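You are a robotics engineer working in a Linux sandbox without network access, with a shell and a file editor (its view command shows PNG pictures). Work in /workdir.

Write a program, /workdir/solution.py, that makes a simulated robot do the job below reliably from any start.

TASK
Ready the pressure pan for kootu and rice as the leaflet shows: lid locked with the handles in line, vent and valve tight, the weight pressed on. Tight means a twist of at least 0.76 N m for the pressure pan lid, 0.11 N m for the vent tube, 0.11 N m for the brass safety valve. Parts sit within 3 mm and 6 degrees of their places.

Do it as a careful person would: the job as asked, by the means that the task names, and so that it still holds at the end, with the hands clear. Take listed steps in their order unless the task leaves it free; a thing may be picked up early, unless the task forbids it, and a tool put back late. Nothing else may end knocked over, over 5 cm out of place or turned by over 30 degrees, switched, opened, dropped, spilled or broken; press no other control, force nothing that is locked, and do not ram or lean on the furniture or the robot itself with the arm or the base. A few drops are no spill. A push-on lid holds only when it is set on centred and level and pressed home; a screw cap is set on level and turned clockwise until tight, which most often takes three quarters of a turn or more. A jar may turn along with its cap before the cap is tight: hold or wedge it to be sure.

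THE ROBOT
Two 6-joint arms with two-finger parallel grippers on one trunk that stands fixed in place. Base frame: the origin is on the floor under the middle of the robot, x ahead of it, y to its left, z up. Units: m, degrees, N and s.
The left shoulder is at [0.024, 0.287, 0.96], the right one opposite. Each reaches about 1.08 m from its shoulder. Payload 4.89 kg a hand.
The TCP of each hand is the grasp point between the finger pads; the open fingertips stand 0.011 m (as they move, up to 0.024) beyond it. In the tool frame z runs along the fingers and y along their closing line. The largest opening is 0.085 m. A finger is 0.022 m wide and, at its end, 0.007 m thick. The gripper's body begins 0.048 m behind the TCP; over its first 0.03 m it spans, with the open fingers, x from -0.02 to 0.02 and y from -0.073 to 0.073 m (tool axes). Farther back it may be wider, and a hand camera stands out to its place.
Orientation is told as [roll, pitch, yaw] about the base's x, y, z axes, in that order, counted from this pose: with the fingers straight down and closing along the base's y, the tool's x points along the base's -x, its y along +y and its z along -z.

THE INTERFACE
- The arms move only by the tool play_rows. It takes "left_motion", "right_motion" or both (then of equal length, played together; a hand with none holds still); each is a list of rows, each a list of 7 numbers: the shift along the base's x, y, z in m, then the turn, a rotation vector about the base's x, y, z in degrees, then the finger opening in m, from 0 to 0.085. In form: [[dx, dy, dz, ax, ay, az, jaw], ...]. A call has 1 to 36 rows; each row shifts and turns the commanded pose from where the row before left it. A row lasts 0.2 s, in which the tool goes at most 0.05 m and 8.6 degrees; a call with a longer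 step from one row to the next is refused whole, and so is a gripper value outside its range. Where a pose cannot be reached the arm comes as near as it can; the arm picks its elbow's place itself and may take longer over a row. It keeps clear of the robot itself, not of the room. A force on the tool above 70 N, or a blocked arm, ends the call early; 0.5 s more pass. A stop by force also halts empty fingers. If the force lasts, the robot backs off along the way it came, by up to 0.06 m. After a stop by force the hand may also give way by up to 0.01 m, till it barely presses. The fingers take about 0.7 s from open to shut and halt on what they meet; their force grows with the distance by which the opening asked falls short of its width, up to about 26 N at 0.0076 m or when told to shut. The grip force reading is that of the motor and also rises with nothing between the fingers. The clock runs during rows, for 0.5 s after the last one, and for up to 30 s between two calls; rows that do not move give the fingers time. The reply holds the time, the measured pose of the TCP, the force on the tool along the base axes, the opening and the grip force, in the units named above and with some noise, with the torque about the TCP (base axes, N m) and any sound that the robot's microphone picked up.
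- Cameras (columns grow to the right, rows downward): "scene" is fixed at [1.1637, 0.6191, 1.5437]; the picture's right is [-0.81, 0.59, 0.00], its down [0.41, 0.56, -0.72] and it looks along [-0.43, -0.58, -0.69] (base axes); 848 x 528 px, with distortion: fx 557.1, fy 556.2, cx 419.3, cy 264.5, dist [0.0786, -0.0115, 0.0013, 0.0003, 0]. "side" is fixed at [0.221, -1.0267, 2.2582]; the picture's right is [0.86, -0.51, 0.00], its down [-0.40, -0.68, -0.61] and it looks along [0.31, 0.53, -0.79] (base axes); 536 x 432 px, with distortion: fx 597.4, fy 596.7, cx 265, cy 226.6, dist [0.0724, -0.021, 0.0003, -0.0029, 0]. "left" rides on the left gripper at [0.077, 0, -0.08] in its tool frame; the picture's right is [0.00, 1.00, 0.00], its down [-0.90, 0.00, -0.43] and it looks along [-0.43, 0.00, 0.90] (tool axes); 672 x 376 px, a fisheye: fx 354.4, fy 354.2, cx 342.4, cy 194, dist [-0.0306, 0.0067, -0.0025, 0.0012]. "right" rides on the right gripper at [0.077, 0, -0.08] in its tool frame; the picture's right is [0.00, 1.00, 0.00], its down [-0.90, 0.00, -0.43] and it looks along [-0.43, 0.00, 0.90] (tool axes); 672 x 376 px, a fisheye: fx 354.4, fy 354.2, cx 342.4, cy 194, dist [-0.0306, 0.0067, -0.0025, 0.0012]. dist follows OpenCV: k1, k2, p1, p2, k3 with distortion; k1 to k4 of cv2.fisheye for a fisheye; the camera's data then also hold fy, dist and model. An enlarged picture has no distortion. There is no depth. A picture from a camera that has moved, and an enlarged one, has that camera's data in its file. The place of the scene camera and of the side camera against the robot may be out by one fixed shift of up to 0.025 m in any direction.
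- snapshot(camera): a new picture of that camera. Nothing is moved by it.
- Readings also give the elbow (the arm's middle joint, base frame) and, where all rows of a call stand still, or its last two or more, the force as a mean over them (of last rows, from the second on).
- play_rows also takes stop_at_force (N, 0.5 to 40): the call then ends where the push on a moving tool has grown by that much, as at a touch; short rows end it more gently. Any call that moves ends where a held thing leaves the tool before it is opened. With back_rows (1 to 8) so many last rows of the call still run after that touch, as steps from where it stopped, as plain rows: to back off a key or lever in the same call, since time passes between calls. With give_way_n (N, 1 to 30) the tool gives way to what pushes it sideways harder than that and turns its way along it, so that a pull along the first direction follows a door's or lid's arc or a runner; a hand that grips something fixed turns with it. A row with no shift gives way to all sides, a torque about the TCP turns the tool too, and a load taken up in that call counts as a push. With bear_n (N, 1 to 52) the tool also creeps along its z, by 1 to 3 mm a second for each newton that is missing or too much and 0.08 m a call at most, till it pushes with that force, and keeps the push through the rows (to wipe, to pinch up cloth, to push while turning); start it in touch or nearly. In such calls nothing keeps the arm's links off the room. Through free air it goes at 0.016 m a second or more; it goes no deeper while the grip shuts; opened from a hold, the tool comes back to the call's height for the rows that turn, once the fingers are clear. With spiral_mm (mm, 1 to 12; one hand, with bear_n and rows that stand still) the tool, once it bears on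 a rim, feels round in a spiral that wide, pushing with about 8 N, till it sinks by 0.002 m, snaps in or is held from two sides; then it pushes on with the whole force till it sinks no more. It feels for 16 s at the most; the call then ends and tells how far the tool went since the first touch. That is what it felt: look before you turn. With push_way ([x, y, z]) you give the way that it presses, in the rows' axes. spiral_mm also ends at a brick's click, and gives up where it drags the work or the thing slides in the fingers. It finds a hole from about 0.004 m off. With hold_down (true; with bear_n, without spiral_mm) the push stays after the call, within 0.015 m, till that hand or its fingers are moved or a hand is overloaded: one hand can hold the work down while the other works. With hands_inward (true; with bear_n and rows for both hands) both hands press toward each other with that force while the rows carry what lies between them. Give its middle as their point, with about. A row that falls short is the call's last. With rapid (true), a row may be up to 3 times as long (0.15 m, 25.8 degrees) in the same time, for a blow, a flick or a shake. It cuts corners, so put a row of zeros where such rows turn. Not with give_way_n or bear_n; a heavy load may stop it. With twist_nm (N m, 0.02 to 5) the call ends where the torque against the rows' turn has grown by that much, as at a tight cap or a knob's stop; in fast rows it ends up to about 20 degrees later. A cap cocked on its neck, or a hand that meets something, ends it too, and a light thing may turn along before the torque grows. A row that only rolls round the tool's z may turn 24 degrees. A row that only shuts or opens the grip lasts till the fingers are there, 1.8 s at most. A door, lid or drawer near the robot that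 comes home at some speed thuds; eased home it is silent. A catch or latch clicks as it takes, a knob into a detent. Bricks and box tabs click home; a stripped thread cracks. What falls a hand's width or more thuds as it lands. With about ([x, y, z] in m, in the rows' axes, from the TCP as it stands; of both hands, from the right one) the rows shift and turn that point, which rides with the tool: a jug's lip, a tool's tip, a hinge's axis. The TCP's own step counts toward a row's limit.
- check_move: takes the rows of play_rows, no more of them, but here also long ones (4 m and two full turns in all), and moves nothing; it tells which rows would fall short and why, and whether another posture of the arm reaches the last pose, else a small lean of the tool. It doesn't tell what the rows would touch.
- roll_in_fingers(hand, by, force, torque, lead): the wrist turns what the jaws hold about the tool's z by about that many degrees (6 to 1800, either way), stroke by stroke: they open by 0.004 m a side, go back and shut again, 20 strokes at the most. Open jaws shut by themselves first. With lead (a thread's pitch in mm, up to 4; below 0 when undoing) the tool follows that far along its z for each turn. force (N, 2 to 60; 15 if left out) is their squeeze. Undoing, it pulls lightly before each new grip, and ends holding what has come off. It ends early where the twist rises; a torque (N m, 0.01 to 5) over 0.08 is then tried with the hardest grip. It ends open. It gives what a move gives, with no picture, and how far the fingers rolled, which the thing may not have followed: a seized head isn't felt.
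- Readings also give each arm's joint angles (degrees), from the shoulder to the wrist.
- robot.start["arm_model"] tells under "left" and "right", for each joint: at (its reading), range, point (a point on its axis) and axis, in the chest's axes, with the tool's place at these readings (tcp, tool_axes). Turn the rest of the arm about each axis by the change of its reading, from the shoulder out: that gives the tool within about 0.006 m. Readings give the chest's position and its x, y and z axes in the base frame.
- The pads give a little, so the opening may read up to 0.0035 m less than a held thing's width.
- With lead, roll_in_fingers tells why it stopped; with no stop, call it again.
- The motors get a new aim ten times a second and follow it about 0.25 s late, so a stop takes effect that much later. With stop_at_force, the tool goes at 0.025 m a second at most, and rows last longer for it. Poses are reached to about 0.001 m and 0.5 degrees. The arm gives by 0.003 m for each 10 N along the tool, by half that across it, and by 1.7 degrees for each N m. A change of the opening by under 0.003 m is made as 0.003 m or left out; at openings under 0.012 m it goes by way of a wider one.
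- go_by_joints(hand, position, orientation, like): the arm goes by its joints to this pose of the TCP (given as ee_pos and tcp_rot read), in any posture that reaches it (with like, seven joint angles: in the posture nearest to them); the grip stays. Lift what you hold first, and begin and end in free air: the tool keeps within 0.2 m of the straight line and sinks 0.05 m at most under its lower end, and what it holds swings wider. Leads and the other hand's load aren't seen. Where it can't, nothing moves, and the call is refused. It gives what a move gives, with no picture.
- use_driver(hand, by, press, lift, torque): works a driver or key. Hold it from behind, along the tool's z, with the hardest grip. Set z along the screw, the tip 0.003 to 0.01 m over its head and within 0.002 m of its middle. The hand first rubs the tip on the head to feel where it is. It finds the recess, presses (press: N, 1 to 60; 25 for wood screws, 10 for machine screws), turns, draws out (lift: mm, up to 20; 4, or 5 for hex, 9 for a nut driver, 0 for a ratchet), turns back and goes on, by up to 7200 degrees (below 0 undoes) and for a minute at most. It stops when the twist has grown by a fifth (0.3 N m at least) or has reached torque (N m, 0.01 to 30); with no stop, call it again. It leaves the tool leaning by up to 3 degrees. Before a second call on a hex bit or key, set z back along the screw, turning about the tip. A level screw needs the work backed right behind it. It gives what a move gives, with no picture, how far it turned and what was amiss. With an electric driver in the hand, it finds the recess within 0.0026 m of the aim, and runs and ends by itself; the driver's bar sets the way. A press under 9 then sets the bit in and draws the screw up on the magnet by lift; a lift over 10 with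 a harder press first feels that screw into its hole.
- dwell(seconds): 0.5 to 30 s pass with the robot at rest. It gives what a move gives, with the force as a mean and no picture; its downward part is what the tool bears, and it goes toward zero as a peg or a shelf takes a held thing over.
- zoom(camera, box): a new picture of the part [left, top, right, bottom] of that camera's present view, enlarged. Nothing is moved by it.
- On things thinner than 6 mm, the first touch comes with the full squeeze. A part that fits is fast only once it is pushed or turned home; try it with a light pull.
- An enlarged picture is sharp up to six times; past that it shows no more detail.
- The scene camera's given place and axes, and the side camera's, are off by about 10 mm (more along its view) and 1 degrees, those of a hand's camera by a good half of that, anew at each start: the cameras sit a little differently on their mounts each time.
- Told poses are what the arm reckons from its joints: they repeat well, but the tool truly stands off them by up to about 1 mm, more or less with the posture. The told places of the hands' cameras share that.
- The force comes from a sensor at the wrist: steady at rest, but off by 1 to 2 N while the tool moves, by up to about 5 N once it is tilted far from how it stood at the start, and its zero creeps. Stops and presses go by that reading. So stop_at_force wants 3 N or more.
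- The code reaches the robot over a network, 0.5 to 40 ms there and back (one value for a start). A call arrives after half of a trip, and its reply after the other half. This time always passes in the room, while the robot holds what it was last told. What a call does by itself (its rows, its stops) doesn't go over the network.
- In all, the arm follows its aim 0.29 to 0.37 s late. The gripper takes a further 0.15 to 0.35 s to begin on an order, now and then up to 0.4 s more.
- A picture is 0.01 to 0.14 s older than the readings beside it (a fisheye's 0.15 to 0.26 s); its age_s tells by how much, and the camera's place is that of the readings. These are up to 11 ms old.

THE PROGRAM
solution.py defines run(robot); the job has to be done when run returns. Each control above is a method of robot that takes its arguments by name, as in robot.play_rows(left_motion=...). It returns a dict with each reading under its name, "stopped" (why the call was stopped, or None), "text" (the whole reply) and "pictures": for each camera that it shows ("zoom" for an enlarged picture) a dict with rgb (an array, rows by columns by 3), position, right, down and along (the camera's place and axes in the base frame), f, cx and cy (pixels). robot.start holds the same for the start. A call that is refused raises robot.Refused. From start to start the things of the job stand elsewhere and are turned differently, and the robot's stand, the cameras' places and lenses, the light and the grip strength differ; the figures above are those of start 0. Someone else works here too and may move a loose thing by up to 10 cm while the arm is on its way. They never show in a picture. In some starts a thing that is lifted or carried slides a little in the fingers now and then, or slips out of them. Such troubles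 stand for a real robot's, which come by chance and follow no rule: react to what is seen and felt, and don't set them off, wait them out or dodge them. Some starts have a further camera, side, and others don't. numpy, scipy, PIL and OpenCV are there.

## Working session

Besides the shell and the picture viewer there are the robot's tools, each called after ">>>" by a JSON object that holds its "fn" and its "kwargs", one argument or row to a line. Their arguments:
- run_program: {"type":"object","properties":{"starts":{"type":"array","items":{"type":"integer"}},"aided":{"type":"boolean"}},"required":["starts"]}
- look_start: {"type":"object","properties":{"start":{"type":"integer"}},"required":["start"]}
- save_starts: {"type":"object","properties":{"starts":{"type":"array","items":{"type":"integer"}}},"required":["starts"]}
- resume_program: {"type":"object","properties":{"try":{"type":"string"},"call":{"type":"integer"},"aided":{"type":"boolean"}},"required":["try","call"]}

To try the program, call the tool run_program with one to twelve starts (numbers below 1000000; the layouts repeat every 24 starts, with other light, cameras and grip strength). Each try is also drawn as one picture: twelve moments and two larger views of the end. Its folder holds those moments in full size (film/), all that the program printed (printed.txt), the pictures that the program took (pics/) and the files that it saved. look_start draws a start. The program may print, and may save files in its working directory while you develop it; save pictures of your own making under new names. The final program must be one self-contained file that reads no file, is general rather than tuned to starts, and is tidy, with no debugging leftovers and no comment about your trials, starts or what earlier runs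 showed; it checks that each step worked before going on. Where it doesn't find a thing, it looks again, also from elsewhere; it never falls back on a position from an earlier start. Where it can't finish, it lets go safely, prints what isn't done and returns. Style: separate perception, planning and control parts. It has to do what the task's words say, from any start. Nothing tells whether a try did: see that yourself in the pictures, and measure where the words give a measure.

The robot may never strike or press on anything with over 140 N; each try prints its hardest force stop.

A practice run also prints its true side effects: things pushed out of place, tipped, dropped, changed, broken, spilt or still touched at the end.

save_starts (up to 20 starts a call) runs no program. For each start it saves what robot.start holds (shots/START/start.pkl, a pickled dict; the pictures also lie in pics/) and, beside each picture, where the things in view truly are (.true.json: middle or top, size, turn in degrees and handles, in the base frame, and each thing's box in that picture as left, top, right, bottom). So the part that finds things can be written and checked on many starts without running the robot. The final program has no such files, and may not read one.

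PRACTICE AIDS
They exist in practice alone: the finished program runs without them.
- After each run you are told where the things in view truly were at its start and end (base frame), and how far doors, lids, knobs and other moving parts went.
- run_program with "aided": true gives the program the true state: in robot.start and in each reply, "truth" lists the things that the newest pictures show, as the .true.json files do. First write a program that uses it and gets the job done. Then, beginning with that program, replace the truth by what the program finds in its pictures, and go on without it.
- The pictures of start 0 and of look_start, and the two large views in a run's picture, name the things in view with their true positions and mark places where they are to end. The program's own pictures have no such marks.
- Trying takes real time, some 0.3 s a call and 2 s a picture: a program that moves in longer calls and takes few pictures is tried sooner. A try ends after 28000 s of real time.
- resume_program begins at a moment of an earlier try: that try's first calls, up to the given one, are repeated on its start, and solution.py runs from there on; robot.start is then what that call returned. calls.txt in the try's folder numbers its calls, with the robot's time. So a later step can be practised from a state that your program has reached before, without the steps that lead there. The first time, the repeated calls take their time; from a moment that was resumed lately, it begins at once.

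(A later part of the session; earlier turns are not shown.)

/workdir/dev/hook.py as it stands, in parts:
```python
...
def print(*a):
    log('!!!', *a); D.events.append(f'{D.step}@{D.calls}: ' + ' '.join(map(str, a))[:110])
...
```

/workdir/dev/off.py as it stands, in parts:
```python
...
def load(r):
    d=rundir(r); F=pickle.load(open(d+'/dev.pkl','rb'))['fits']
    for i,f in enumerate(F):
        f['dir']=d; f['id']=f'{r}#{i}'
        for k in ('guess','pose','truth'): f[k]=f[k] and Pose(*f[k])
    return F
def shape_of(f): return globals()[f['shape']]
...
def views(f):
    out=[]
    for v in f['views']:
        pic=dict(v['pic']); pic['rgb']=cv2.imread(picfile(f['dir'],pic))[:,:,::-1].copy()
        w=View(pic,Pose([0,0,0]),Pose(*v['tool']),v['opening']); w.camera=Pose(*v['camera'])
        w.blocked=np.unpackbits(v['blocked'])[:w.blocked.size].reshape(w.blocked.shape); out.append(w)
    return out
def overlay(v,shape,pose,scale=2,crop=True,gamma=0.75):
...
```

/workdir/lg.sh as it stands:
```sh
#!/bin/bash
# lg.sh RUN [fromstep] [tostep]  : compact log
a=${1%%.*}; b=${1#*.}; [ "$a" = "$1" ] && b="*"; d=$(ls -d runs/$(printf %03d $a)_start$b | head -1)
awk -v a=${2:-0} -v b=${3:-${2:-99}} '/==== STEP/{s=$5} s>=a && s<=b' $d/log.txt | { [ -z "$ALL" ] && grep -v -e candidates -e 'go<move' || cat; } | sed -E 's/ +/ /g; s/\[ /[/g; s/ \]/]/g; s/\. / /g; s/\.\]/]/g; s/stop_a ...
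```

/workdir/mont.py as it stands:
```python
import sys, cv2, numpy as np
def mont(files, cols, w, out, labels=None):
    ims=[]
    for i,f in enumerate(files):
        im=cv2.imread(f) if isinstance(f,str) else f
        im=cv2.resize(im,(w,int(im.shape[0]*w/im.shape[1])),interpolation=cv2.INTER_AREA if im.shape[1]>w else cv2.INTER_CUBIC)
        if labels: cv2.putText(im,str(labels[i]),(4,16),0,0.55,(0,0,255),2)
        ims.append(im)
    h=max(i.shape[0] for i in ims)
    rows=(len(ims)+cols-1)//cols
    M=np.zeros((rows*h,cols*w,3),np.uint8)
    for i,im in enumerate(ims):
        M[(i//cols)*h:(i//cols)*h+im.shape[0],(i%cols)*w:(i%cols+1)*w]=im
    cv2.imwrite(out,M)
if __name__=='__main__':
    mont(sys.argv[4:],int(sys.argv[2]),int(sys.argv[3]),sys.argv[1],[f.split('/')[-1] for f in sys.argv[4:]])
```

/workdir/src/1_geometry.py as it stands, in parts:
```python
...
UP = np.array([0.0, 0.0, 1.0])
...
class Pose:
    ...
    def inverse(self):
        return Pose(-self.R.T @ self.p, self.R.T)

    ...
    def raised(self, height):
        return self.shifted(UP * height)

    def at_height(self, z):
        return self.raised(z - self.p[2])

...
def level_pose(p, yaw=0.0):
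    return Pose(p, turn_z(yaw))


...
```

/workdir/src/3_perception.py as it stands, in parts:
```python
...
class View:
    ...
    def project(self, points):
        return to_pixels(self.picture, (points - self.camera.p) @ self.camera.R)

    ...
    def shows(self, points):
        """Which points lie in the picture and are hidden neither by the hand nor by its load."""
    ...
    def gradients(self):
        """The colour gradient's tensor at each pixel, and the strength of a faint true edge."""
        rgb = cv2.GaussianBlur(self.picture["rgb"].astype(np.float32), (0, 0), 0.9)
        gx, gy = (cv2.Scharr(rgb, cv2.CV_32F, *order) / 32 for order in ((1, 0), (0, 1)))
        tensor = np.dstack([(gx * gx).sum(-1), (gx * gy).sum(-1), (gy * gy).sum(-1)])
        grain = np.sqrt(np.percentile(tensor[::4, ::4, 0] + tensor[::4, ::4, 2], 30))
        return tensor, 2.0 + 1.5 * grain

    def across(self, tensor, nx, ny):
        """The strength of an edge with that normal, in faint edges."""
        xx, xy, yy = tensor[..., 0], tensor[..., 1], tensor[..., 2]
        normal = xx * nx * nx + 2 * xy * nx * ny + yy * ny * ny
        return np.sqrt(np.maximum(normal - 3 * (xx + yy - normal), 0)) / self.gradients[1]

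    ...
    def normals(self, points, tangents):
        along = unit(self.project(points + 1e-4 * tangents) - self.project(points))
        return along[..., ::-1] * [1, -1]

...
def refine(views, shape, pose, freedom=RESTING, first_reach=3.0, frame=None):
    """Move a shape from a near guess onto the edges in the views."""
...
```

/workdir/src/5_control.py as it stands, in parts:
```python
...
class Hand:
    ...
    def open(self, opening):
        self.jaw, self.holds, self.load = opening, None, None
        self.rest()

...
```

```bash
cd /workdir && ALL=1 TQ=1 ./lg.sh 15.4 2 5 | grep -v candid | cut -c1-230
```

```text
[31 80s] ==== STEP 2 the trivet in the pan
[32 85s] R go<move [726.1 -330.6 889.7] [-0.1 0 89.1] w85.3 F [1 0.2 0.2] T [-0.08, 0.11, 0.02] 
[33 85s] #20 locate TRIVET 013_zoom [726.1 -324.1 745.4] y89.3 t0.0 e0.97 c0.89 dg [0.2 -0.4 0.3] err [0.1 -0.1 1.4] 0.3 0.9s
[34 88s] R go<move [724.9 -389.3 885.7] [-0.1 0 89.7] w39.6 F [0.5 0.1 -0.1] T [-0.03, 0.09, 0.01] 
[35 88s] #21 refine TRIVET 014_right [726.1 -324.1 745.1] y89.3 t0.2 e0.84 c0.89 dg [0 -0 -0.3] err [0.1 -0.1 1.1] 0.3 0.1s
[36 90s] R lower_to<pick {sf: 4.0} [725.5 -388.1 854.5] [-0.1 0 89.7] w39.6 F [1 -0.1 0.1] T [0.01, 0.16, 0.01] 
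[37 92s] R shut<pick [725.5 -388.1 854.5] [0 0 89.7] w22.0 F [1 -0.2 0.2] T [-0.01, 0.25, 0.02] => TRIVET[726 -324 744] y-90 t0
[38 94s] R go<pick [725.9 -388.1 879.2] [-0.1 0.1 89.7] w22.0 F [0.4 0.1 -0.6] T [-0.07, 0.11, -0.01] => TRIVET[726 -324 768] y-90 t0
[39 98s] R go<move [671.8 -82.8 976.5] [0.5 -0.3 -0.7] w22.0 F [-0.1 -0 -1.3] T [0.02, 0.04, 0.01] => TRIVET[736 -83 866] y179 t1
[40 98s] #22 held_pose TRIVET 015_right [735.3 -83.2 867.4] y-1.0 t0.4 e0.67 c0.88 dg [-1.1 -0.6 -0] err [-0.7 -0.2 1.4] 0.0 1.4s
[40 98s] #23 locate PAN 015_right [735 -83.4 741] y179.1 t0.2 e0.97 c0.90 dg [-0.9 -0.4 -0.1] err [-0.6 0.8 1] 0.1 0.1s
[41 101s] R go<set_down [671.9 -82.7 977.2] [0.3 0.3 -0.7] w22.0 F [0.1 -0.7 -1.5] T [0.14, 0.1, 0.02] => TRIVET[736 -84 866] y179 t1
[42 107s] R lower_to<set_down {sf: 5} [672 -83 863.9] [0.3 0.3 -0.7] w22.0 F [0.7 0.1 0] T [-0.03, 0.17, 0.02] => TRIVET[736 -84 753] y179 t1
[43 110s] R lower_to<set_down {sf: 4} [671.4 -82.8 855.4] [0.1 0 -0.6] w22.0 F [1 -0.6 1] T [0.06, 0.13, 0.04] {stopped: touch} => TRIVET[736 -84 745] y179 t0
[44 111s] R open<leave [671.4 -82.8 855.5] [0.1 0 -0.6] w31.2 F [0.6 -0.6 1] T [0.1, 0.06, 0.02] 
[45 113s] R go<put_in_pan [671.5 -82.9 899.9] [0.1 0 -0.6] w31.2 F [0.2 -0.4 -0.2] T [0.05, 0.03, 0.0] 
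[46 115s] R go<move [716.8 -83.3 1020.1] [0.2 -0.1 -0.1] w85.3 F [0.6 0.5 0.1] T [-0.09, 0.04, 0.01] 
[47 115s] #24 locate PAN 016_zoom [735.9 -82.7 741.3] y178.9 t0.2 e0.78 c0.49 dg [0.9 0.7 0.2] err [0.4 1.5 1.3] -0.1 0.7s
[47 115s] #25 locate TRIVET 016_zoom [735.8 -83.3 746.4] y-0.7 t0.6 e0.78 c0.93 dg [0.8 0 0.3] err [-0.2 0.7 1.4] 0.3 0.2s
[47 115s] ==== STEP 3 the rice pan on the trivet
[48 120s] R go<move [724.7 -521.7 906.7] [0.2 -0.1 -0.1] w85.3 F [0.3 0.2 0.4] T [-0.08, 0.03, 0.02] 
[49 120s] #26 locate RICE 017_zoom [713 -521.6 744.7] y0.0 t0.1 e0.88 c0.93 dg [-11 -0.2 0.7] err [0 0.4 0.7] -0.0 0.5s
[50 123s] R go<move [713 -585.9 829.8] [-0.1 0.2 0] w21.6 F [0.6 0.3 0.2] T [-0.03, 0.1, 0.03] 
[51 123s] #27 refine RICE 018_right [713 -521.7 744.8] y0.0 t0.2 e0.72 c0.93 dg [-0.1 -0.1 0.1] err [-0 0.3 0.8] 0.0 0.1s
[52 126s] R lower_to<pick {sf: 4.0} [713.2 -586 800.4] [-0.1 0.2 0] w21.6 F [-0.1 -0.4 0.3] T [0.06, 0.0, 0.02] 
[53 127s] R shut<pick [713.2 -586.1 800.5] [-0.1 0.2 -0.1] w4.0 F [0 -0 0.5] T [-0.01, 0.16, 0.0] 
[54 129s] R go<pick [713 -586.2 825.1] [-0.4 0.2 0] w4.0 F [0.5 -0.5 -3.1] T [-0.16, 0.11, 0.0] => RICE[713 -523 766] y-91 t2
[55 134s] R go<move [734.5 -148.7 922.6] [0.5 0.1 -1.1] w4.0 F [0.5 0.1 -3.5] T [-0.12, 0.05, 0.02] => RICE[736 -85 864] y-92 t2
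[56 134s] #28 held_pose RICE 019_right [734.7 -84.3 862.5] y-1.0 t0.7 e0.78 c0.93 dg [-0.8 -0.6 -5.1] err [-1.3 0.7 -1.5] 0.0 0.9s
[56 134s] #29 locate PAN 019_right [735.4 -83.1 741.2] y179.1 t0.2 e0.87 c0.47 dg [-0.5 -0.5 -0.1] err [-0.2 1 1.2] 0.1 0.2s
[57 137s] R go<put_rice [734.4 -134 950.2] [-11.4 -0.9 -1.1] w4.0 F [0.2 0.3 -3.1] T [-0.29, 0.07, 0.01] => RICE[736 -79 879] y-92 t14
[58 142s] R lower_to<put_rice {sf: 5} [734.3 -135.3 844.4] [-11.4 -0.9 -1.1] w4.0 F [0.5 1.2 -3.8] T [-0.37, 0.08, 0.02] => RICE[736 -81 773] y-92 t14
[59 144s] R lower_to<put_rice {sf: 3} [734.6 -134.7 836.9] [-11.4 -0.9 -1.1] w4.0 F [0.5 -0.2 -2.8] T [-0.15, 0.08, 0.01] => RICE[737 -80 766] y-92 t14
[60 146s] R put_rice<attempt [734.6 -134.7 836.9] [-11.4 -0.9 -1.1] w4.0 F [0.5 -0.2 -2.8] T [-0.14, 0.08, 0.01] 
[61 147s] R open<leave [734.4 -134.2 837.2] [-11.3 -0.9 -1.1] w12.8 F [0.4 -0.3 -0.6] T [0.01, 0.1, 0.0] => RICE[736 -81 752] y-91 t0
[62 149s] R go<put_rice [734 -134.4 899.8] [-11.4 -0.9 -1.1] w12.8 F [0 0.2 0.3] T [-0.03, 0.0, 0.01] 
[63 152s] R go<move [717.7 -83.1 1020.3] [0 0.3 0.3] w84.8 F [-0 -0.4 -0.4] T [0.09, -0.04, 0.01] 
[64 152s] #30 locate PAN 020_zoom [735.9 -83 741.6] y178.9 t0.2 e0.89 c0.49 dg [0.5 0.1 0.4] err [0.3 1.2 1.6] -0.1 0.5s
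[64 152s] #31 locate RICE 020_zoom [736.3 -81.1 752.5] y-0.9 t0.4 e0.74 c0.88 dg [1 2.7 0.3] err [0.3 -0.1 0.5] 0.0 0.1s
[64 152s] ==== STEP 4 the cabbage pan on the rice pan
[65 156s] R go<move [902.8 -345.7 906.1] [-0.2 -0.2 -0.1] w84.8 F [0.4 -0.2 0.3] T [0.03, 0.05, 0.02] 
[66 156s] #32 locate CABBAGE 021_zoom [898.9 -343.8 744.6] y0.0 t0.1 e0.86 c0.81 dg [-3.8 1.3 0.6] err [-0.1 0.2 0.6] 0.0 0.5s
[67 159s] R go<move [899.1 -407.9 830.5] [0.3 0 -0.1] w22.4 F [0.8 -0.2 -0.7] T [0.05, 0.1, 0.01] 
[68 159s] #33 refine CABBAGE 022_right [898.8 -343.9 744.7] y0.0 t0.2 e0.75 c0.81 dg [-0.1 -0.1 0.1] err [-0.2 0.1 0.7] 0.0 0.1s
[69 161s] R lower_to<pick {sf: 4.0} [898.6 -409.1 800.6] [0.3 0 -0.1] w22.4 F [0.6 0.2 0.5] T [-0.04, 0.08, 0.03] 
[70 163s] R shut<pick [898.6 -409.1 800.5] [0.2 -0.1 -0.1] w4.0 F [0.5 0.2 0.6] T [-0.06, 0.06, 0.05] => CABBAGE[899 -345 744] y-91 t0
[71 165s] R go<pick [899 -408.9 824.9] [-0.1 0 -0.1] w4.0 F [0.5 -0.2 -2.8] T [-0.18, 0.07, -0.01] => CABBAGE[899 -345 766] y-91 t2
[72 170s] R go<move [733.8 -145.7 923.6] [0.9 -0.1 -1.2] w4.0 F [0.2 -0.2 -3] T [-0.09, 0.08, 0.01] => CABBAGE[735 -82 866] y-92 t1
[73 170s] #34 held_pose CABBAGE 023_right [735.2 -80.1 863.2] y-1.1 t1.0 e0.75 c0.67 dg [-0.1 0.3 -5.4] err [0.2 1.9 -2.8] 0.0 0.9s
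[73 170s] #35 locate PAN 023_right [735.5 -83.7 741.3] y179.1 t0.2 e0.84 c0.47 dg [-0.4 -0.7 -0.3] err [-0.1 0.4 1.3] 0.1 0.2s
[74 172s] R go<set_down [734.5 -147.2 923.7] [-0.2 -0.3 -0.7] w4.0 F [0.4 0.3 -3.3] T [-0.31, 0.07, 0.01] => CABBAGE[735 -84 865] y-92 t2
[75 175s] R lower_to<set_down {sf: 5} [734.3 -146.8 862.3] [-0.2 -0.3 -0.7] w4.0 F [0 -0.6 -2.9] T [-0.12, 0.0, 0.02] => CABBAGE[735 -84 803] y-92 t2
[76 178s] R lower_to<set_down {sf: 4} [734.9 -146.4 852.2] [-0.2 -0.3 -0.7] w4.0 F [-0.1 -0.4 -2.8] T [-0.12, 0.01, 0.02] => CABBAGE[736 -83 793] y-92 t2
[77 179s] R open<leave [735 -146.5 851.8] [-0.3 -0.2 -1] w12.8 F [-0.2 0.1 -0.6] T [0.01, 0.03, 0.01] => PAN[736.6 -84.2 740] y179 t0 RICE[736 -82 752] y-92 t0
[78 181s] R go<put_in_pan [734.5 -146.5 900.4] [-0.3 -0.2 -1] w12.8 F [0.8 -0.3 -0.3] T [0.03, 0.14, -0.01] 
[79 184s] R go<move [717.7 -83.5 1020.6] [0.1 -0.1 0] w85.3 F [0.3 -0.3 0.2] T [0.11, 0.04, 0.02] 
[80 184s] #36 locate PAN 024_zoom [736.1 -83.4 741.7] y178.8 t0.2 e0.77 c0.49 dg [0.6 0.3 0.3] err [-0.5 0.8 1.7] -0.2 0.5s
[80 184s] #37 locate CABBAGE 024_zoom [736.2 -84.2 793.5] y-0.9 t2.2 e0.88 c0.78 dg [0.4 -2.3 1.1] err [0.2 -1.2 0.5] -0.0 0.1s
[80 184s] ==== STEP 5 the cover on the cabbage pan
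[81 189s] R go<move [897 -524.6 870.7] [0.1 -0.1 0] w85.3 F [0.6 -0.9 0.4] T [0.14, 0.05, 0.02] 
[82 189s] #38 locate COVER 025_zoom [886.9 -523.8 743.8] y-0.0 t0.1 e0.80 c0.92 dg [-9.7 0.7 -0.2] err [0.9 0.2 -0.2] -0.0 0.4s
[83 191s] R go<move [886.4 -523.7 809.4] [-0.1 0.4 0] w35.6 F [0.8 -0.6 0.2] T [0.12, 0.12, 0.03] 
[84 191s] #39 refine COVER 026_right [886.7 -523.7 743.8] y0.0 t0.1 e0.79 c0.92 dg [-0.2 0 0] err [0.7 0.3 -0.2] 0.0 0.1s
[85 194s] R lower_to<pick {sf: 4.0} [887 -523.4 779] [-0.1 0.4 0] w35.6 F [0.6 -0.5 0.3] T [0.08, 0.09, 0.02] 
[86 196s] R shut<pick [887 -523.4 779.1] [-0.1 0.4 0] w18.0 F [0.5 -0.4 0.6] T [0.03, 0.05, 0.02] => COVER[886 -523 744] y-91 t0
[87 198s] R go<pick [886.8 -523.2 803.9] [-0.1 0.4 0] w18.0 F [0.4 -0.5 -0.5] T [0.06, 0.07, 0.0] => COVER[886 -523 769] y-91 t0
[88 203s] R go<move [736 -85.2 903.6] [0.2 -0.1 -1.1] w18.0 F [1 0.4 -0.7] T [-0.04, 0.15, 0.02] => COVER[736 -85 868.5] y-92 t1
[89 203s] COVER[735 -85 868.5] y-92 t1
[89 203s] #40 held_pose COVER 027_right [735.1 -85.4 867.7] y-1.1 t1.8 e0.72 c0.91 dg [-0.9 -0.3 -0.6] err [0.1 -0.4 -0.8] 0.0 1.0s
[89 203s] #41 locate PAN 027_right [735.8 -83.7 740.9] y178.9 t0.3 e0.91 c0.48 dg [-0.3 -0.3 -0.8] err [-0.8 0.5 0.9] -0.1 0.2s
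[90 206s] R go<set_down [735.2 -84.1 903.4] [-0.2 -1.8 -1.1] w18.0 F [0.1 -0.8 -0.1] T [0.11, 0.0, 0.0] => COVER[735 -84 868.5] y-92 t2
[91 208s] R lower_to<set_down {sf: 5} [735.3 -84.3 875.4] [-0.2 -1.8 -1.1] w18.0 F [0.1 0.6 0.2] T [-0.11, 0.03, 0.01] => COVER[736 -84 840.5] y-92 t2
[92 210s] R lower_to<set_down {sf: 4} [735.5 -83.8 866.8] [-0.5 -1.8 -1] w18.0 F [0.4 -0.9 1.6] T [0.13, 0.03, 0.02] {stopped: touch} => CABBAGE[736 -83 792] y-92 t2 COVER[736 -84 831.5] y-92 t2
[93 212s] R open<leave [735.4 -83.9 866.8] [0.1 -2.1 -1] w30.0 F [0.1 -0.9 1.2] T [0.12, 0.01, 0.01] => CABBAGE[736 -83 793] y-92 t2
[94 214s] R go<put_in_pan [735.3 -84 900.3] [0.1 -2.1 -1] w30.0 F [0.1 0.7 0.1] T [-0.12, 0.01, 0.0] 
[95 216s] R go<move [718.1 -83.8 1020.5] [-0.2 0.1 0] w85.3 F [-0 -0.1 -0.2] T [-0.01, 0.06, 0.0] 
[96 216s] #42 locate PAN 028_zoom [736.2 -83.5 741.2] y178.9 t0.3 e0.75 c0.49 dg [0.4 0.2 0.4] err [-0.4 0.6 1.2] -0.1 0.6s
[96 216s] #43 locate COVER 028_zoom [736.9 -84.5 830.8] y-1.1 t1.7 e0.83 c0.92 dg [1.2 0 -0] err [0.9 -0.5 -0.7] 0.0 0.1s
```

```bash
cd /workdir && python3 dev/off.py 2 800 15.4:34 15.23:28
```

```text
(no output)
```

View /workdir/tmp/a.png

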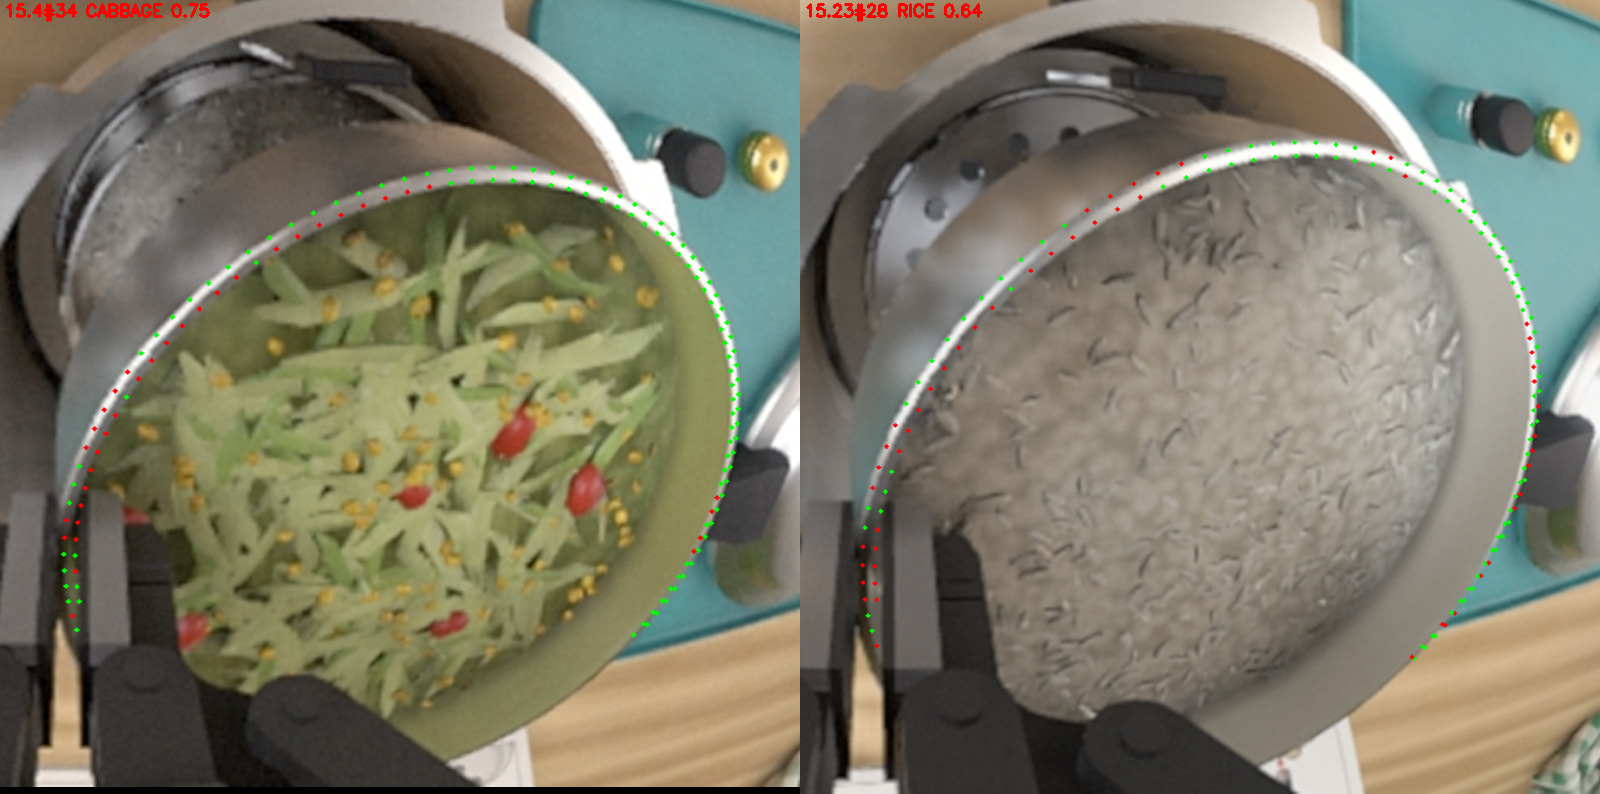

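```bash
cd /workdir && ./lg.sh 15.4 8 14 | grep '#' | cut -c1-170; cat > /tmp/a.py <<'E'
import sys; sys.path.insert(0,'dev')
from off import *
F=load('15.4'); ims=[];L=[]
for f in F:
    if f['kind']=='held_pose' and f['shape'] not in('RICE','CABBAGE','TRIVET','COVER'):
        v=views(f)[0]; ims.append(overlay(v,shape_of(f),f['guess'],crop=f['shape']=='LID')); L.append(f['id']+f['shape'])
mont(ims,3,620,'tmp/a.png',L)
E
python3 /tmp/a.py
```

```text
[120 273s] #64 locate PAN 038_zoom [735.9 -83.5 741] y178.4 t0.2 e0.75 c0.86 dg [-0.3 -0.2 -0.3] err [-0.7 -0.4 1] -0.6 0.8s
[122 278s] #65 locate LID 039_zoom [849.5 275 743.7] y-90.1 t0.1 e0.53 c0.91 dg [-1.4 1.8 -0.3] err [-0.5 -0.5 -0.3] -0.1 0.6s
[124 281s] #66 refine LID 040_left [850 274.9 742.9] y-90.4 t0.2 e0.58 c0.95 dg [0.5 -0.1 -0.7] err [0 -0.6 -1.1] -0.4 0.2s
[129 293s] #67 held_pose LID 041_left [735.3 -84.2 868.7] y-151.8 t1.8 e0.63 c0.71 dg [-0.2 -0.3 1.1] err [-0.1 -1.5 0.7] -0.8 1.0s
[138 310s] #68 locate LID 042_zoom [736.4 -83.7 843.7] y-161.0 t0.6 e0.66 c0.91 dg [0.6 -0.4 -1.7] err [-0.6 0.3 -1.3] -0.0 1.1s
[158 345s] #69 locate LID 043_zoom [735.8 -83.3 844] y176.4 t0.8 e0.63 c0.91 dg [-1 1.7 -0.8] err [-0.6 0 -1] -0.6 1.3s
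[160 349s] #70 locate VENT_STUD 044_zoom [736 -83.3 883] y176.4 t0.8 e0.70 c1.00 dg [0.4 -0.5 0] 0.3s
[162 351s] #71 refine VENT_STUD 045_zoom [735.9 -83.4 883] y176.4 t0.7 e0.80 c1.00 dg [-0.1 -0.1 -0] 0.1s
[164 356s] #72 locate RED_WASHER 046_zoom [690.4 350.9 752.5] y-0.0 t0.0 e0.71 c0.95 dg [-0 0.2 -0.3] err [0.4 -0.1 -0.5] -0.0 0.4s
[166 358s] #73 refine RED_WASHER 047_zoom [690.4 350.9 752.6] y0.0 t0.0 e0.75 c0.95 dg [0 -0 0.1] err [0.4 -0.1 -0.4] -0.0 0.2s
[171 369s] #74 held_pose RED_WASHER 048_zoom [737.9 -80.5 908.8] y54.9 t3.8 e0.84 c0.94 dg [1.6 2.7 -4.8] err [1.9 2.5 -5.2] -0.0 0.5s
[178 381s] #75 locate RED_WASHER 049_zoom [736.5 -82.7 882.8] y55.0 t3.3 e0.76 c0.95 dg [0.5 0.7 -0.2] err [0.5 0.3 -0.2] 0.0 0.4s
[180 385s] #76 locate VENT 050_zoom [690.2 280.7 744.1] y-59.6 t0.0 e0.85 c0.83 dg [2.2 1.1 0.1] err [0.2 -0.3 0.1] -29.6 0.6s
[182 388s] #77 refine VENT 051_zoom [690.1 280.9 743.7] y-0.2 t0.1 e0.57 c0.79 dg [-0 0.2 -0.4] err [0.1 -0.1 -0.3] 29.8 0.2s
[187 400s] #78 held_pose VENT 052_zoom [734.3 -82.3 913.8] y55.1 t0.8 e0.66 c0.03 dg [-0.8 -0.3 0.9] err [-0.7 -0.3 0.8] -29.9 1.0s
[200 498s] #79 locate VALVE_STUD 053_zoom [785.5 -86 882.3] y176.4 t0.8 e0.66 c1.00 dg [-0 -0 0.1] 0.3s
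[202 501s] #80 refine VALVE_STUD 054_zoom [785.4 -85.8 880.8] y176.4 t0.8 e0.69 c1.00 dg [-0.1 0.1 -1.5] 0.1s
[204 504s] #81 locate BLACK_WASHER 055_zoom [690.1 210.6 752.6] y-0.0 t0.0 e0.70 c0.95 dg [0.6 1.5 -0.4] err [0.1 -0.4 -0.4] -0.0 0.4s
[206 507s] #82 refine BLACK_WASHER 056_zoom [690.1 210.7 752] y0.0 t0.0 e0.74 c0.95 dg [0 0 -0.6] err [0.1 -0.3 -1] -0.0 0.2s
[211 518s] #83 held_pose BLACK_WASHER 057_zoom [785 -86.4 910.8] y54.6 t0.3 e0.78 c0.32 dg [-0 0.3 0.2] err [0 0.6 -0.2] -0.0 0.6s
[221 535s] #84 locate BLACK_WASHER 058_zoom [785.9 -86.3 881.1] y55.0 t6.3 e0.82 c0.73 dg [0.4 -0.4 0.3] err [-0.1 -0.3 -0.9] 0.0 0.3s
[223 539s] #85 locate VALVE 059_zoom [689.7 140.8 744.1] y60.0 t0.0 e0.78 c0.79 dg [0.4 2.2 0.1] err [-0.3 -0.2 0.1] 0.0 0.4s
[225 541s] #86 refine VALVE 060_zoom [689.6 140.8 744.5] y60.0 t0.0 e0.58 c0.81 dg [-0 -0 0.3] err [-0.4 -0.2 0.5] -0.0 0.2s
[230 552s] #87 held_pose VALVE 061_zoom [785.6 -84.5 910] y55.2 t4.2 e0.60 c0.87 dg [0.7 1.2 -1.2] err [0.6 1.5 0] 0.0 0.6s
[246 662s] #88 locate VENT 062_zoom [735.1 -83.9 885] y51.1 t0.0 e0.64 c0.03 dg [-0.8 -0.5 -0] err [0.1 0.1 -0] -29.9 0.7s
[248 664s] #89 refine VENT 063_zoom [735.2 -84 884.9] y50.9 t0.1 e0.68 c0.21 dg [0 -0 -0] err [0.2 0 -0.1] 29.9 0.2s
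[250 670s] #90 locate WEIGHT 064_zoom [689.3 70.1 744] y-60.0 t0.0 e0.18 c0.95 dg [0.1 1.5 -0] err [0.3 -0.9 -0] 0.0 0.4s
[254 678s] #93 locate WEIGHT 066_zoom [689.9 70.5 744] y-60.0 t0.0 e0.19 c0.95 dg [-0.1 3 -0] err [0.9 -0.5 -0] -0.0 0.5s
[260 692s] #98 locate WEIGHT 069_zoom [689.3 71 744] y-60.0 t0.1 e0.21 c0.95 dg [-1.1 2.6 -0] err [0.3 0 -0] 0.0 0.5s
[264 700s] #101 locate WEIGHT 071_zoom [689.2 70.5 744] y-60.0 t0.0 e0.19 c0.95 dg [-1 1.7 -0] err [0.2 -0.5 -0] 0.0 0.4s
[266 702s] #102 locate WEIGHT 072_zoom [689.5 70.4 744] y-45.0 t0.0 e0.55 c0.93 dg [13.8 -14 -0] err [0.5 -0.6 -0] -0.0 0.5s
[268 705s] #103 refine WEIGHT 073_zoom [689.8 70.2 741.8] y-60.0 t0.1 e0.57 c0.94 dg [0.2 -0.2 -2.1] err [0.8 -0.8 -2.2] 0.0 0.2s
[273 717s] #104 held_pose WEIGHT 074_zoom [736.5 -83.3 943.9] y54.6 t1.7 e0.89 c0.35 dg [0.5 0.9 -1.4] err [0.5 1.7 -3.1] -0.0 0.7s
```

View /workdir/tmp/a.png

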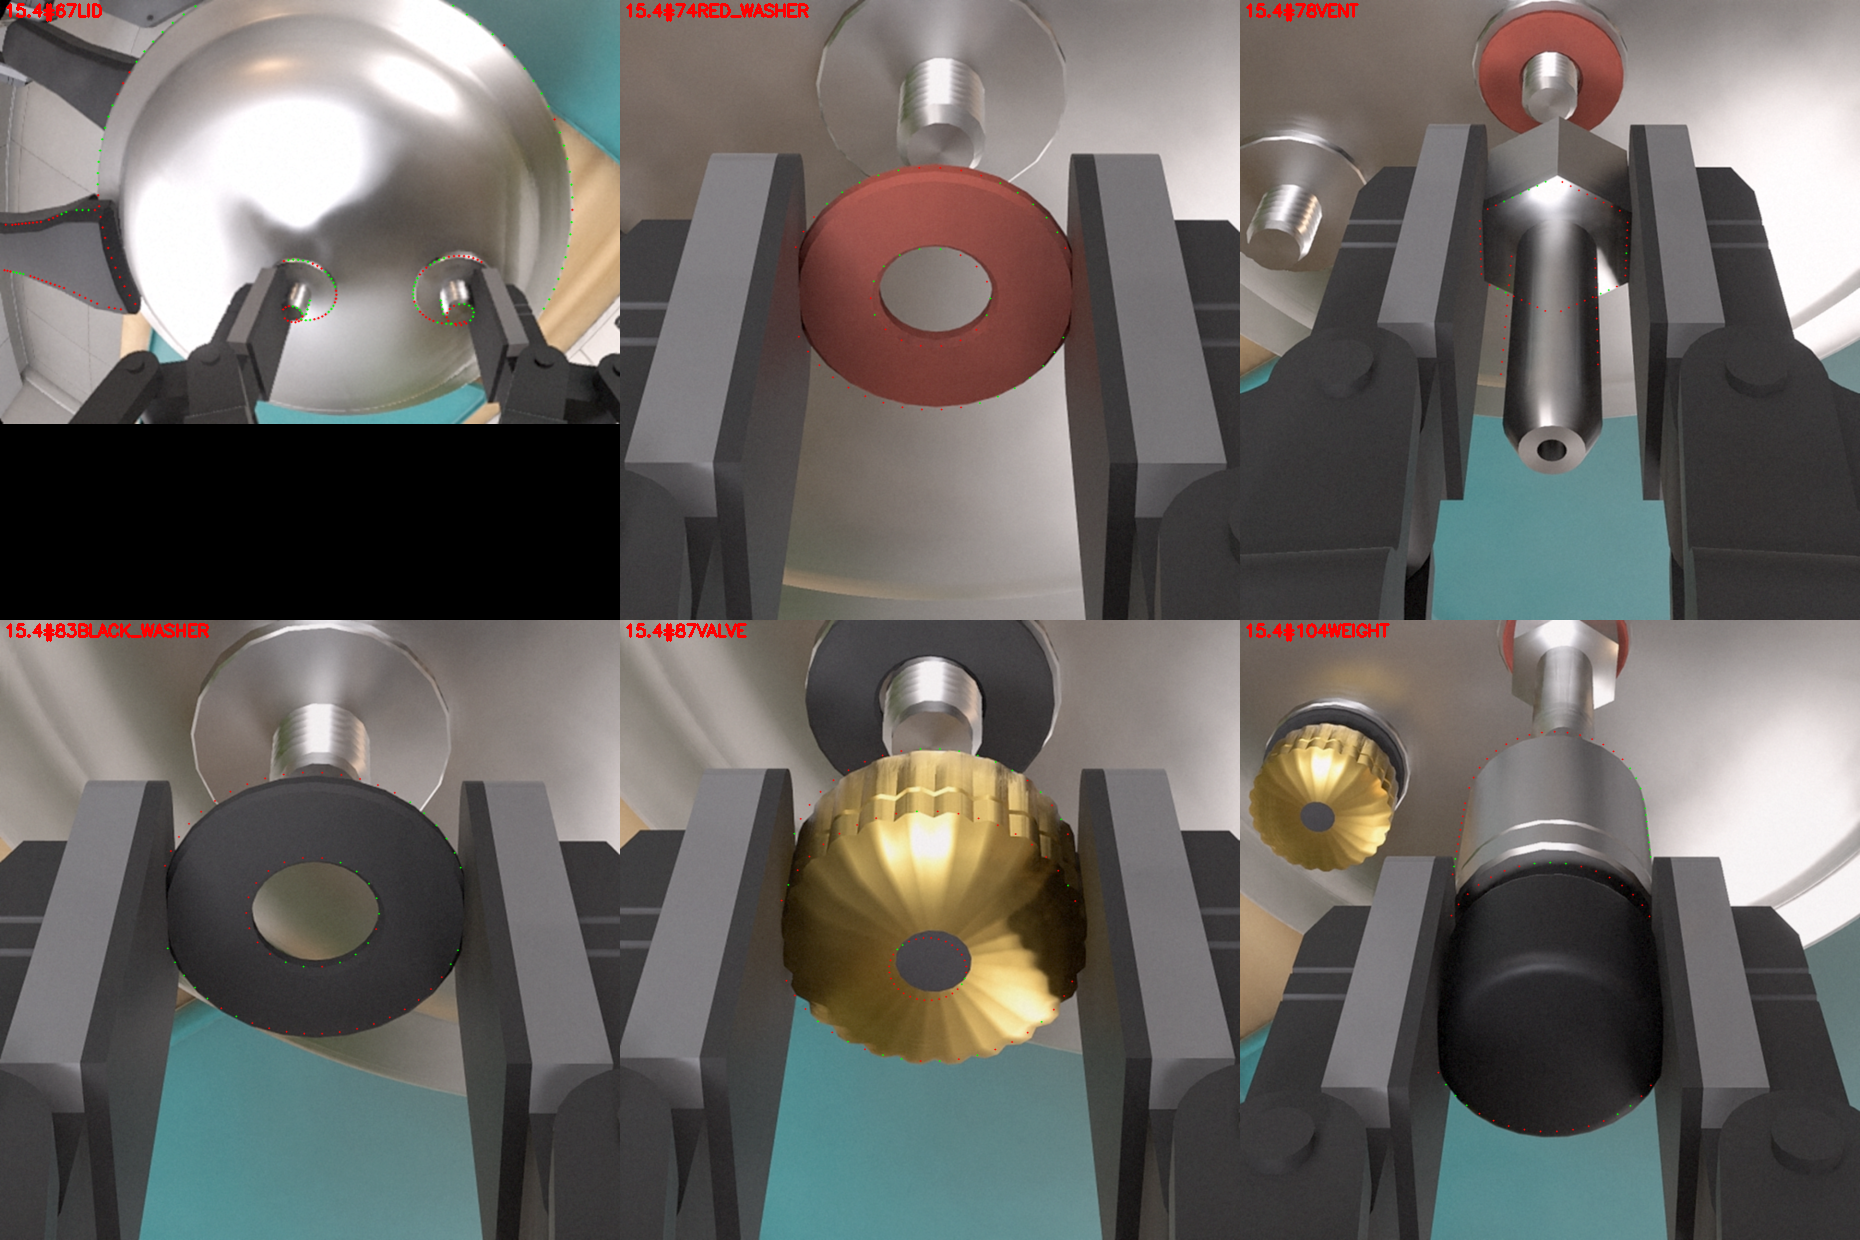

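```bash
cd /workdir && python3 - <<'E'
import json,glob
f=sorted(glob.glob('runs/015_start4/pics/*.true.json'))
print(len(f))
T=json.load(open(sorted(glob.glob('shots/4/pics/*scene*.true.json'))[0]))
T=T if isinstance(T,list) else T.get('things',T)
for t in T: print({k:v for k,v in t.items() if k in('name','size','foot_top_z')})
E
cat > dev/rz.py <<'E'
"""rz.py SHAPE r0 r1 z0 z1 RUN:i,j ... : edge strength over (r,z) for near / far halves"""
import sys; sys.path.insert(0,'/workdir/dev')
from off import *
def rz(items,r0,r1,z0,z1,x=0,n=110):
    st=max(r1-r0,z1-z0)/n; rs=np.arange(r0,r1,st); zs=np.arange(z1,z0,-st); out=[]
    a=np.radians(np.arange(0,360,5.)); o=np.c_[np.cos(a),np.sin(a),0*a]
    for side in (1,-1):
        acc=np.zeros((len(zs),len(rs))); cnt=acc+1e-6
        for v,pose in items:
            eye=pose.inverse()@v.camera.p-[x,0,0]; oo=o[side*(o@eye-(r0+r1)/2)>0]
            if len(oo)<4: continue
            Pn=pose@(rs[None,:,None,None]*oo+zs[:,None,None,None]*UP+[x,0,0]); T=np.cross(UP,oo)@pose.R.T
            px=v.project(Pn).astype(np.float32); N=v.normals(Pn,T); sh=v.shows(Pn)
            ten=cv2.remap(v.gradients[0],px[...,0].reshape(len(zs),-1),px[...,1].reshape(len(zs),-1),cv2.INTER_LINEAR).reshape(*px.shape[:-1],3)
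            s=v.across(ten,N[...,0],N[...,1]); acc+=(s/(s+2)*sh).sum(-1); cnt+=sh.sum(-1)
        m=acc/cnt; im=cv2.applyColorMap((255*np.clip(m/max(m.max(),1e-6),0,1)**2).astype(np.uint8),cv2.COLORMAP_INFERNO); im=cv2.resize(im,None,fx=4,fy=4,interpolation=cv2.INTER_NEAREST)
        from scipy.ndimage import maximum_filter
        pk=np.argwhere((m==maximum_filter(m,7))&(m>0.2)); pk=sorted(pk,key=lambda q:-m[tuple(q)])[:6]
        print(' near' if side>0 else ' far ',' '.join('(%.2f,%.2f %.2f)'%(rs[j]*1e3,zs[i]*1e3,m[i,j]) for i,j in pk))
        out.append(im)
    return out
E
cat > /tmp/a.py <<'E'
import sys; sys.path.insert(0,'dev')
from rz import *
F=load('15.4')
def items(ids,z=None):
    out=[]
    for i in ids:
        f=F[i]; s=shape_of(f); vs=views(f)
        p=f['guess'] if f['kind']=='held_pose' else level_pose(f['pose'].at_height(s.rest_z).p,f['pose'].yaw)
        if f['kind']=='held_pose': p=p.raised(z or 0); p=refine(vs,s,p,(.002,.002,1e-5,.01,.01,3),8).pose
        out+=[(v,p) for v in vs]
    return out
ims=[]
for n,ids,dz,box in (('red',[73,74],.0004,(.003,.0125,-.002,.004)),('black',[82,83],.001,(.004,.0145,-.002,.004)),('vent',[77,78],.0003,(0.0005,.007,.034,.046)),('valve',[86,87],-.0005,(.001,.014,0,.019)),('weight',[103,104],.0022,(.005,.014,.022,.05))):
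    print(n); ims+=rz(items(ids,dz),*box)
mont(ims,5,330,'tmp/a.png')
E
python3 /tmp/a.py
```

```text
0
{'name': 'pressure pan', 'size': [0.327, 0.189, 0.112], 'foot_top_z': [0.74, 0.852]}
{'name': 'lifting trivet', 'size': [0.158, 0.158, 0.1], 'foot_top_z': [0.744, 0.844]}
{'name': 'rice pan', 'size': [0.132, 0.132, 0.044], 'foot_top_z': [0.744, 0.788]}
{'name': 'cabbage pan', 'size': [0.132, 0.132, 0.044], 'foot_top_z': [0.744, 0.788]}
{'name': 'flat pan cover', 'size': [0.134, 0.134, 0.023], 'foot_top_z': [0.744, 0.767]}
{'name': 'red washer', 'size': [0.022, 0.022, 0.002], 'foot_top_z': [0.753, 0.755]}
{'name': 'black washer', 'size': [0.026, 0.026, 0.002], 'foot_top_z': [0.753, 0.755]}
{'name': 'pressure pan lid', 'size': [0.331, 0.202, 0.05], 'foot_top_z': [0.744, 0.794]}
{'name': 'vent tube', 'size': [0.019, 0.02, 0.042], 'foot_top_z': [0.744, 0.786]}
{'name': 'brass safety valve', 'size': [0.025, 0.025, 0.016], 'foot_top_z': [0.744, 0.76]}
{'name': 'small whistle weight', 'size': [0.023, 0.023, 0.046], 'foot_top_z': [0.744, 0.79]}
{'name': 'teal tray', 'size': [0.39, 0.34, 0.017], 'foot_top_z': [0.74, 0.757]}
red
 near (10.95,0.29 0.65) (4.30,1.15 0.65) (4.90,2.27 0.59) (11.03,1.50 0.58) (3.00,2.62 0.42) (10.95,2.88 0.37)
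 far  (10.95,1.32 0.76) (4.38,0.37 0.67) (4.30,1.41 0.63) (3.00,2.53 0.58) (4.90,-0.40 0.55) (4.90,1.58 0.47)
black
 near (12.97,0.47 0.57) (5.43,1.52 0.46) (12.50,-1.63 0.30) (12.97,2.85 0.24) (5.34,3.14 0.21) (12.88,3.90 0.20)
 far  (5.24,0.47 0.58) (12.97,1.14 0.56) (13.07,0.47 0.53) (5.15,1.61 0.43) (5.91,-0.49 0.39) (5.34,-1.82 0.36)
vent
 near (3.01,41.85 0.65) (1.26,41.53 0.60) (1.05,38.36 0.52) (3.12,44.69 0.42) (2.90,39.02 0.35) (2.68,37.05 0.34)
 far  (3.01,41.75 0.70) (1.37,41.64 0.67) (1.15,44.69 0.60) (4.54,39.13 0.54) (3.23,38.80 0.43) (4.86,36.18 0.40)
valve
 near (2.90,15.55 0.62) (12.23,3.63 0.42) (12.23,13.65 0.41) (12.40,10.19 0.40) (2.38,4.49 0.32) (10.50,0.35 0.30)
 far  (2.90,15.55 0.66) (12.40,12.95 0.46) (4.28,0.35 0.28) (11.88,16.41 0.27) (3.94,1.90 0.26) (10.85,14.68 0.24)
weight
 near (11.11,24.80 0.68) (11.11,26.58 0.67) (11.62,22.00 0.55) (11.11,31.16 0.49) (9.33,22.00 0.42) (11.36,44.40 0.34)
 far  (10.60,44.15 0.65) (10.09,46.95 0.26)
```

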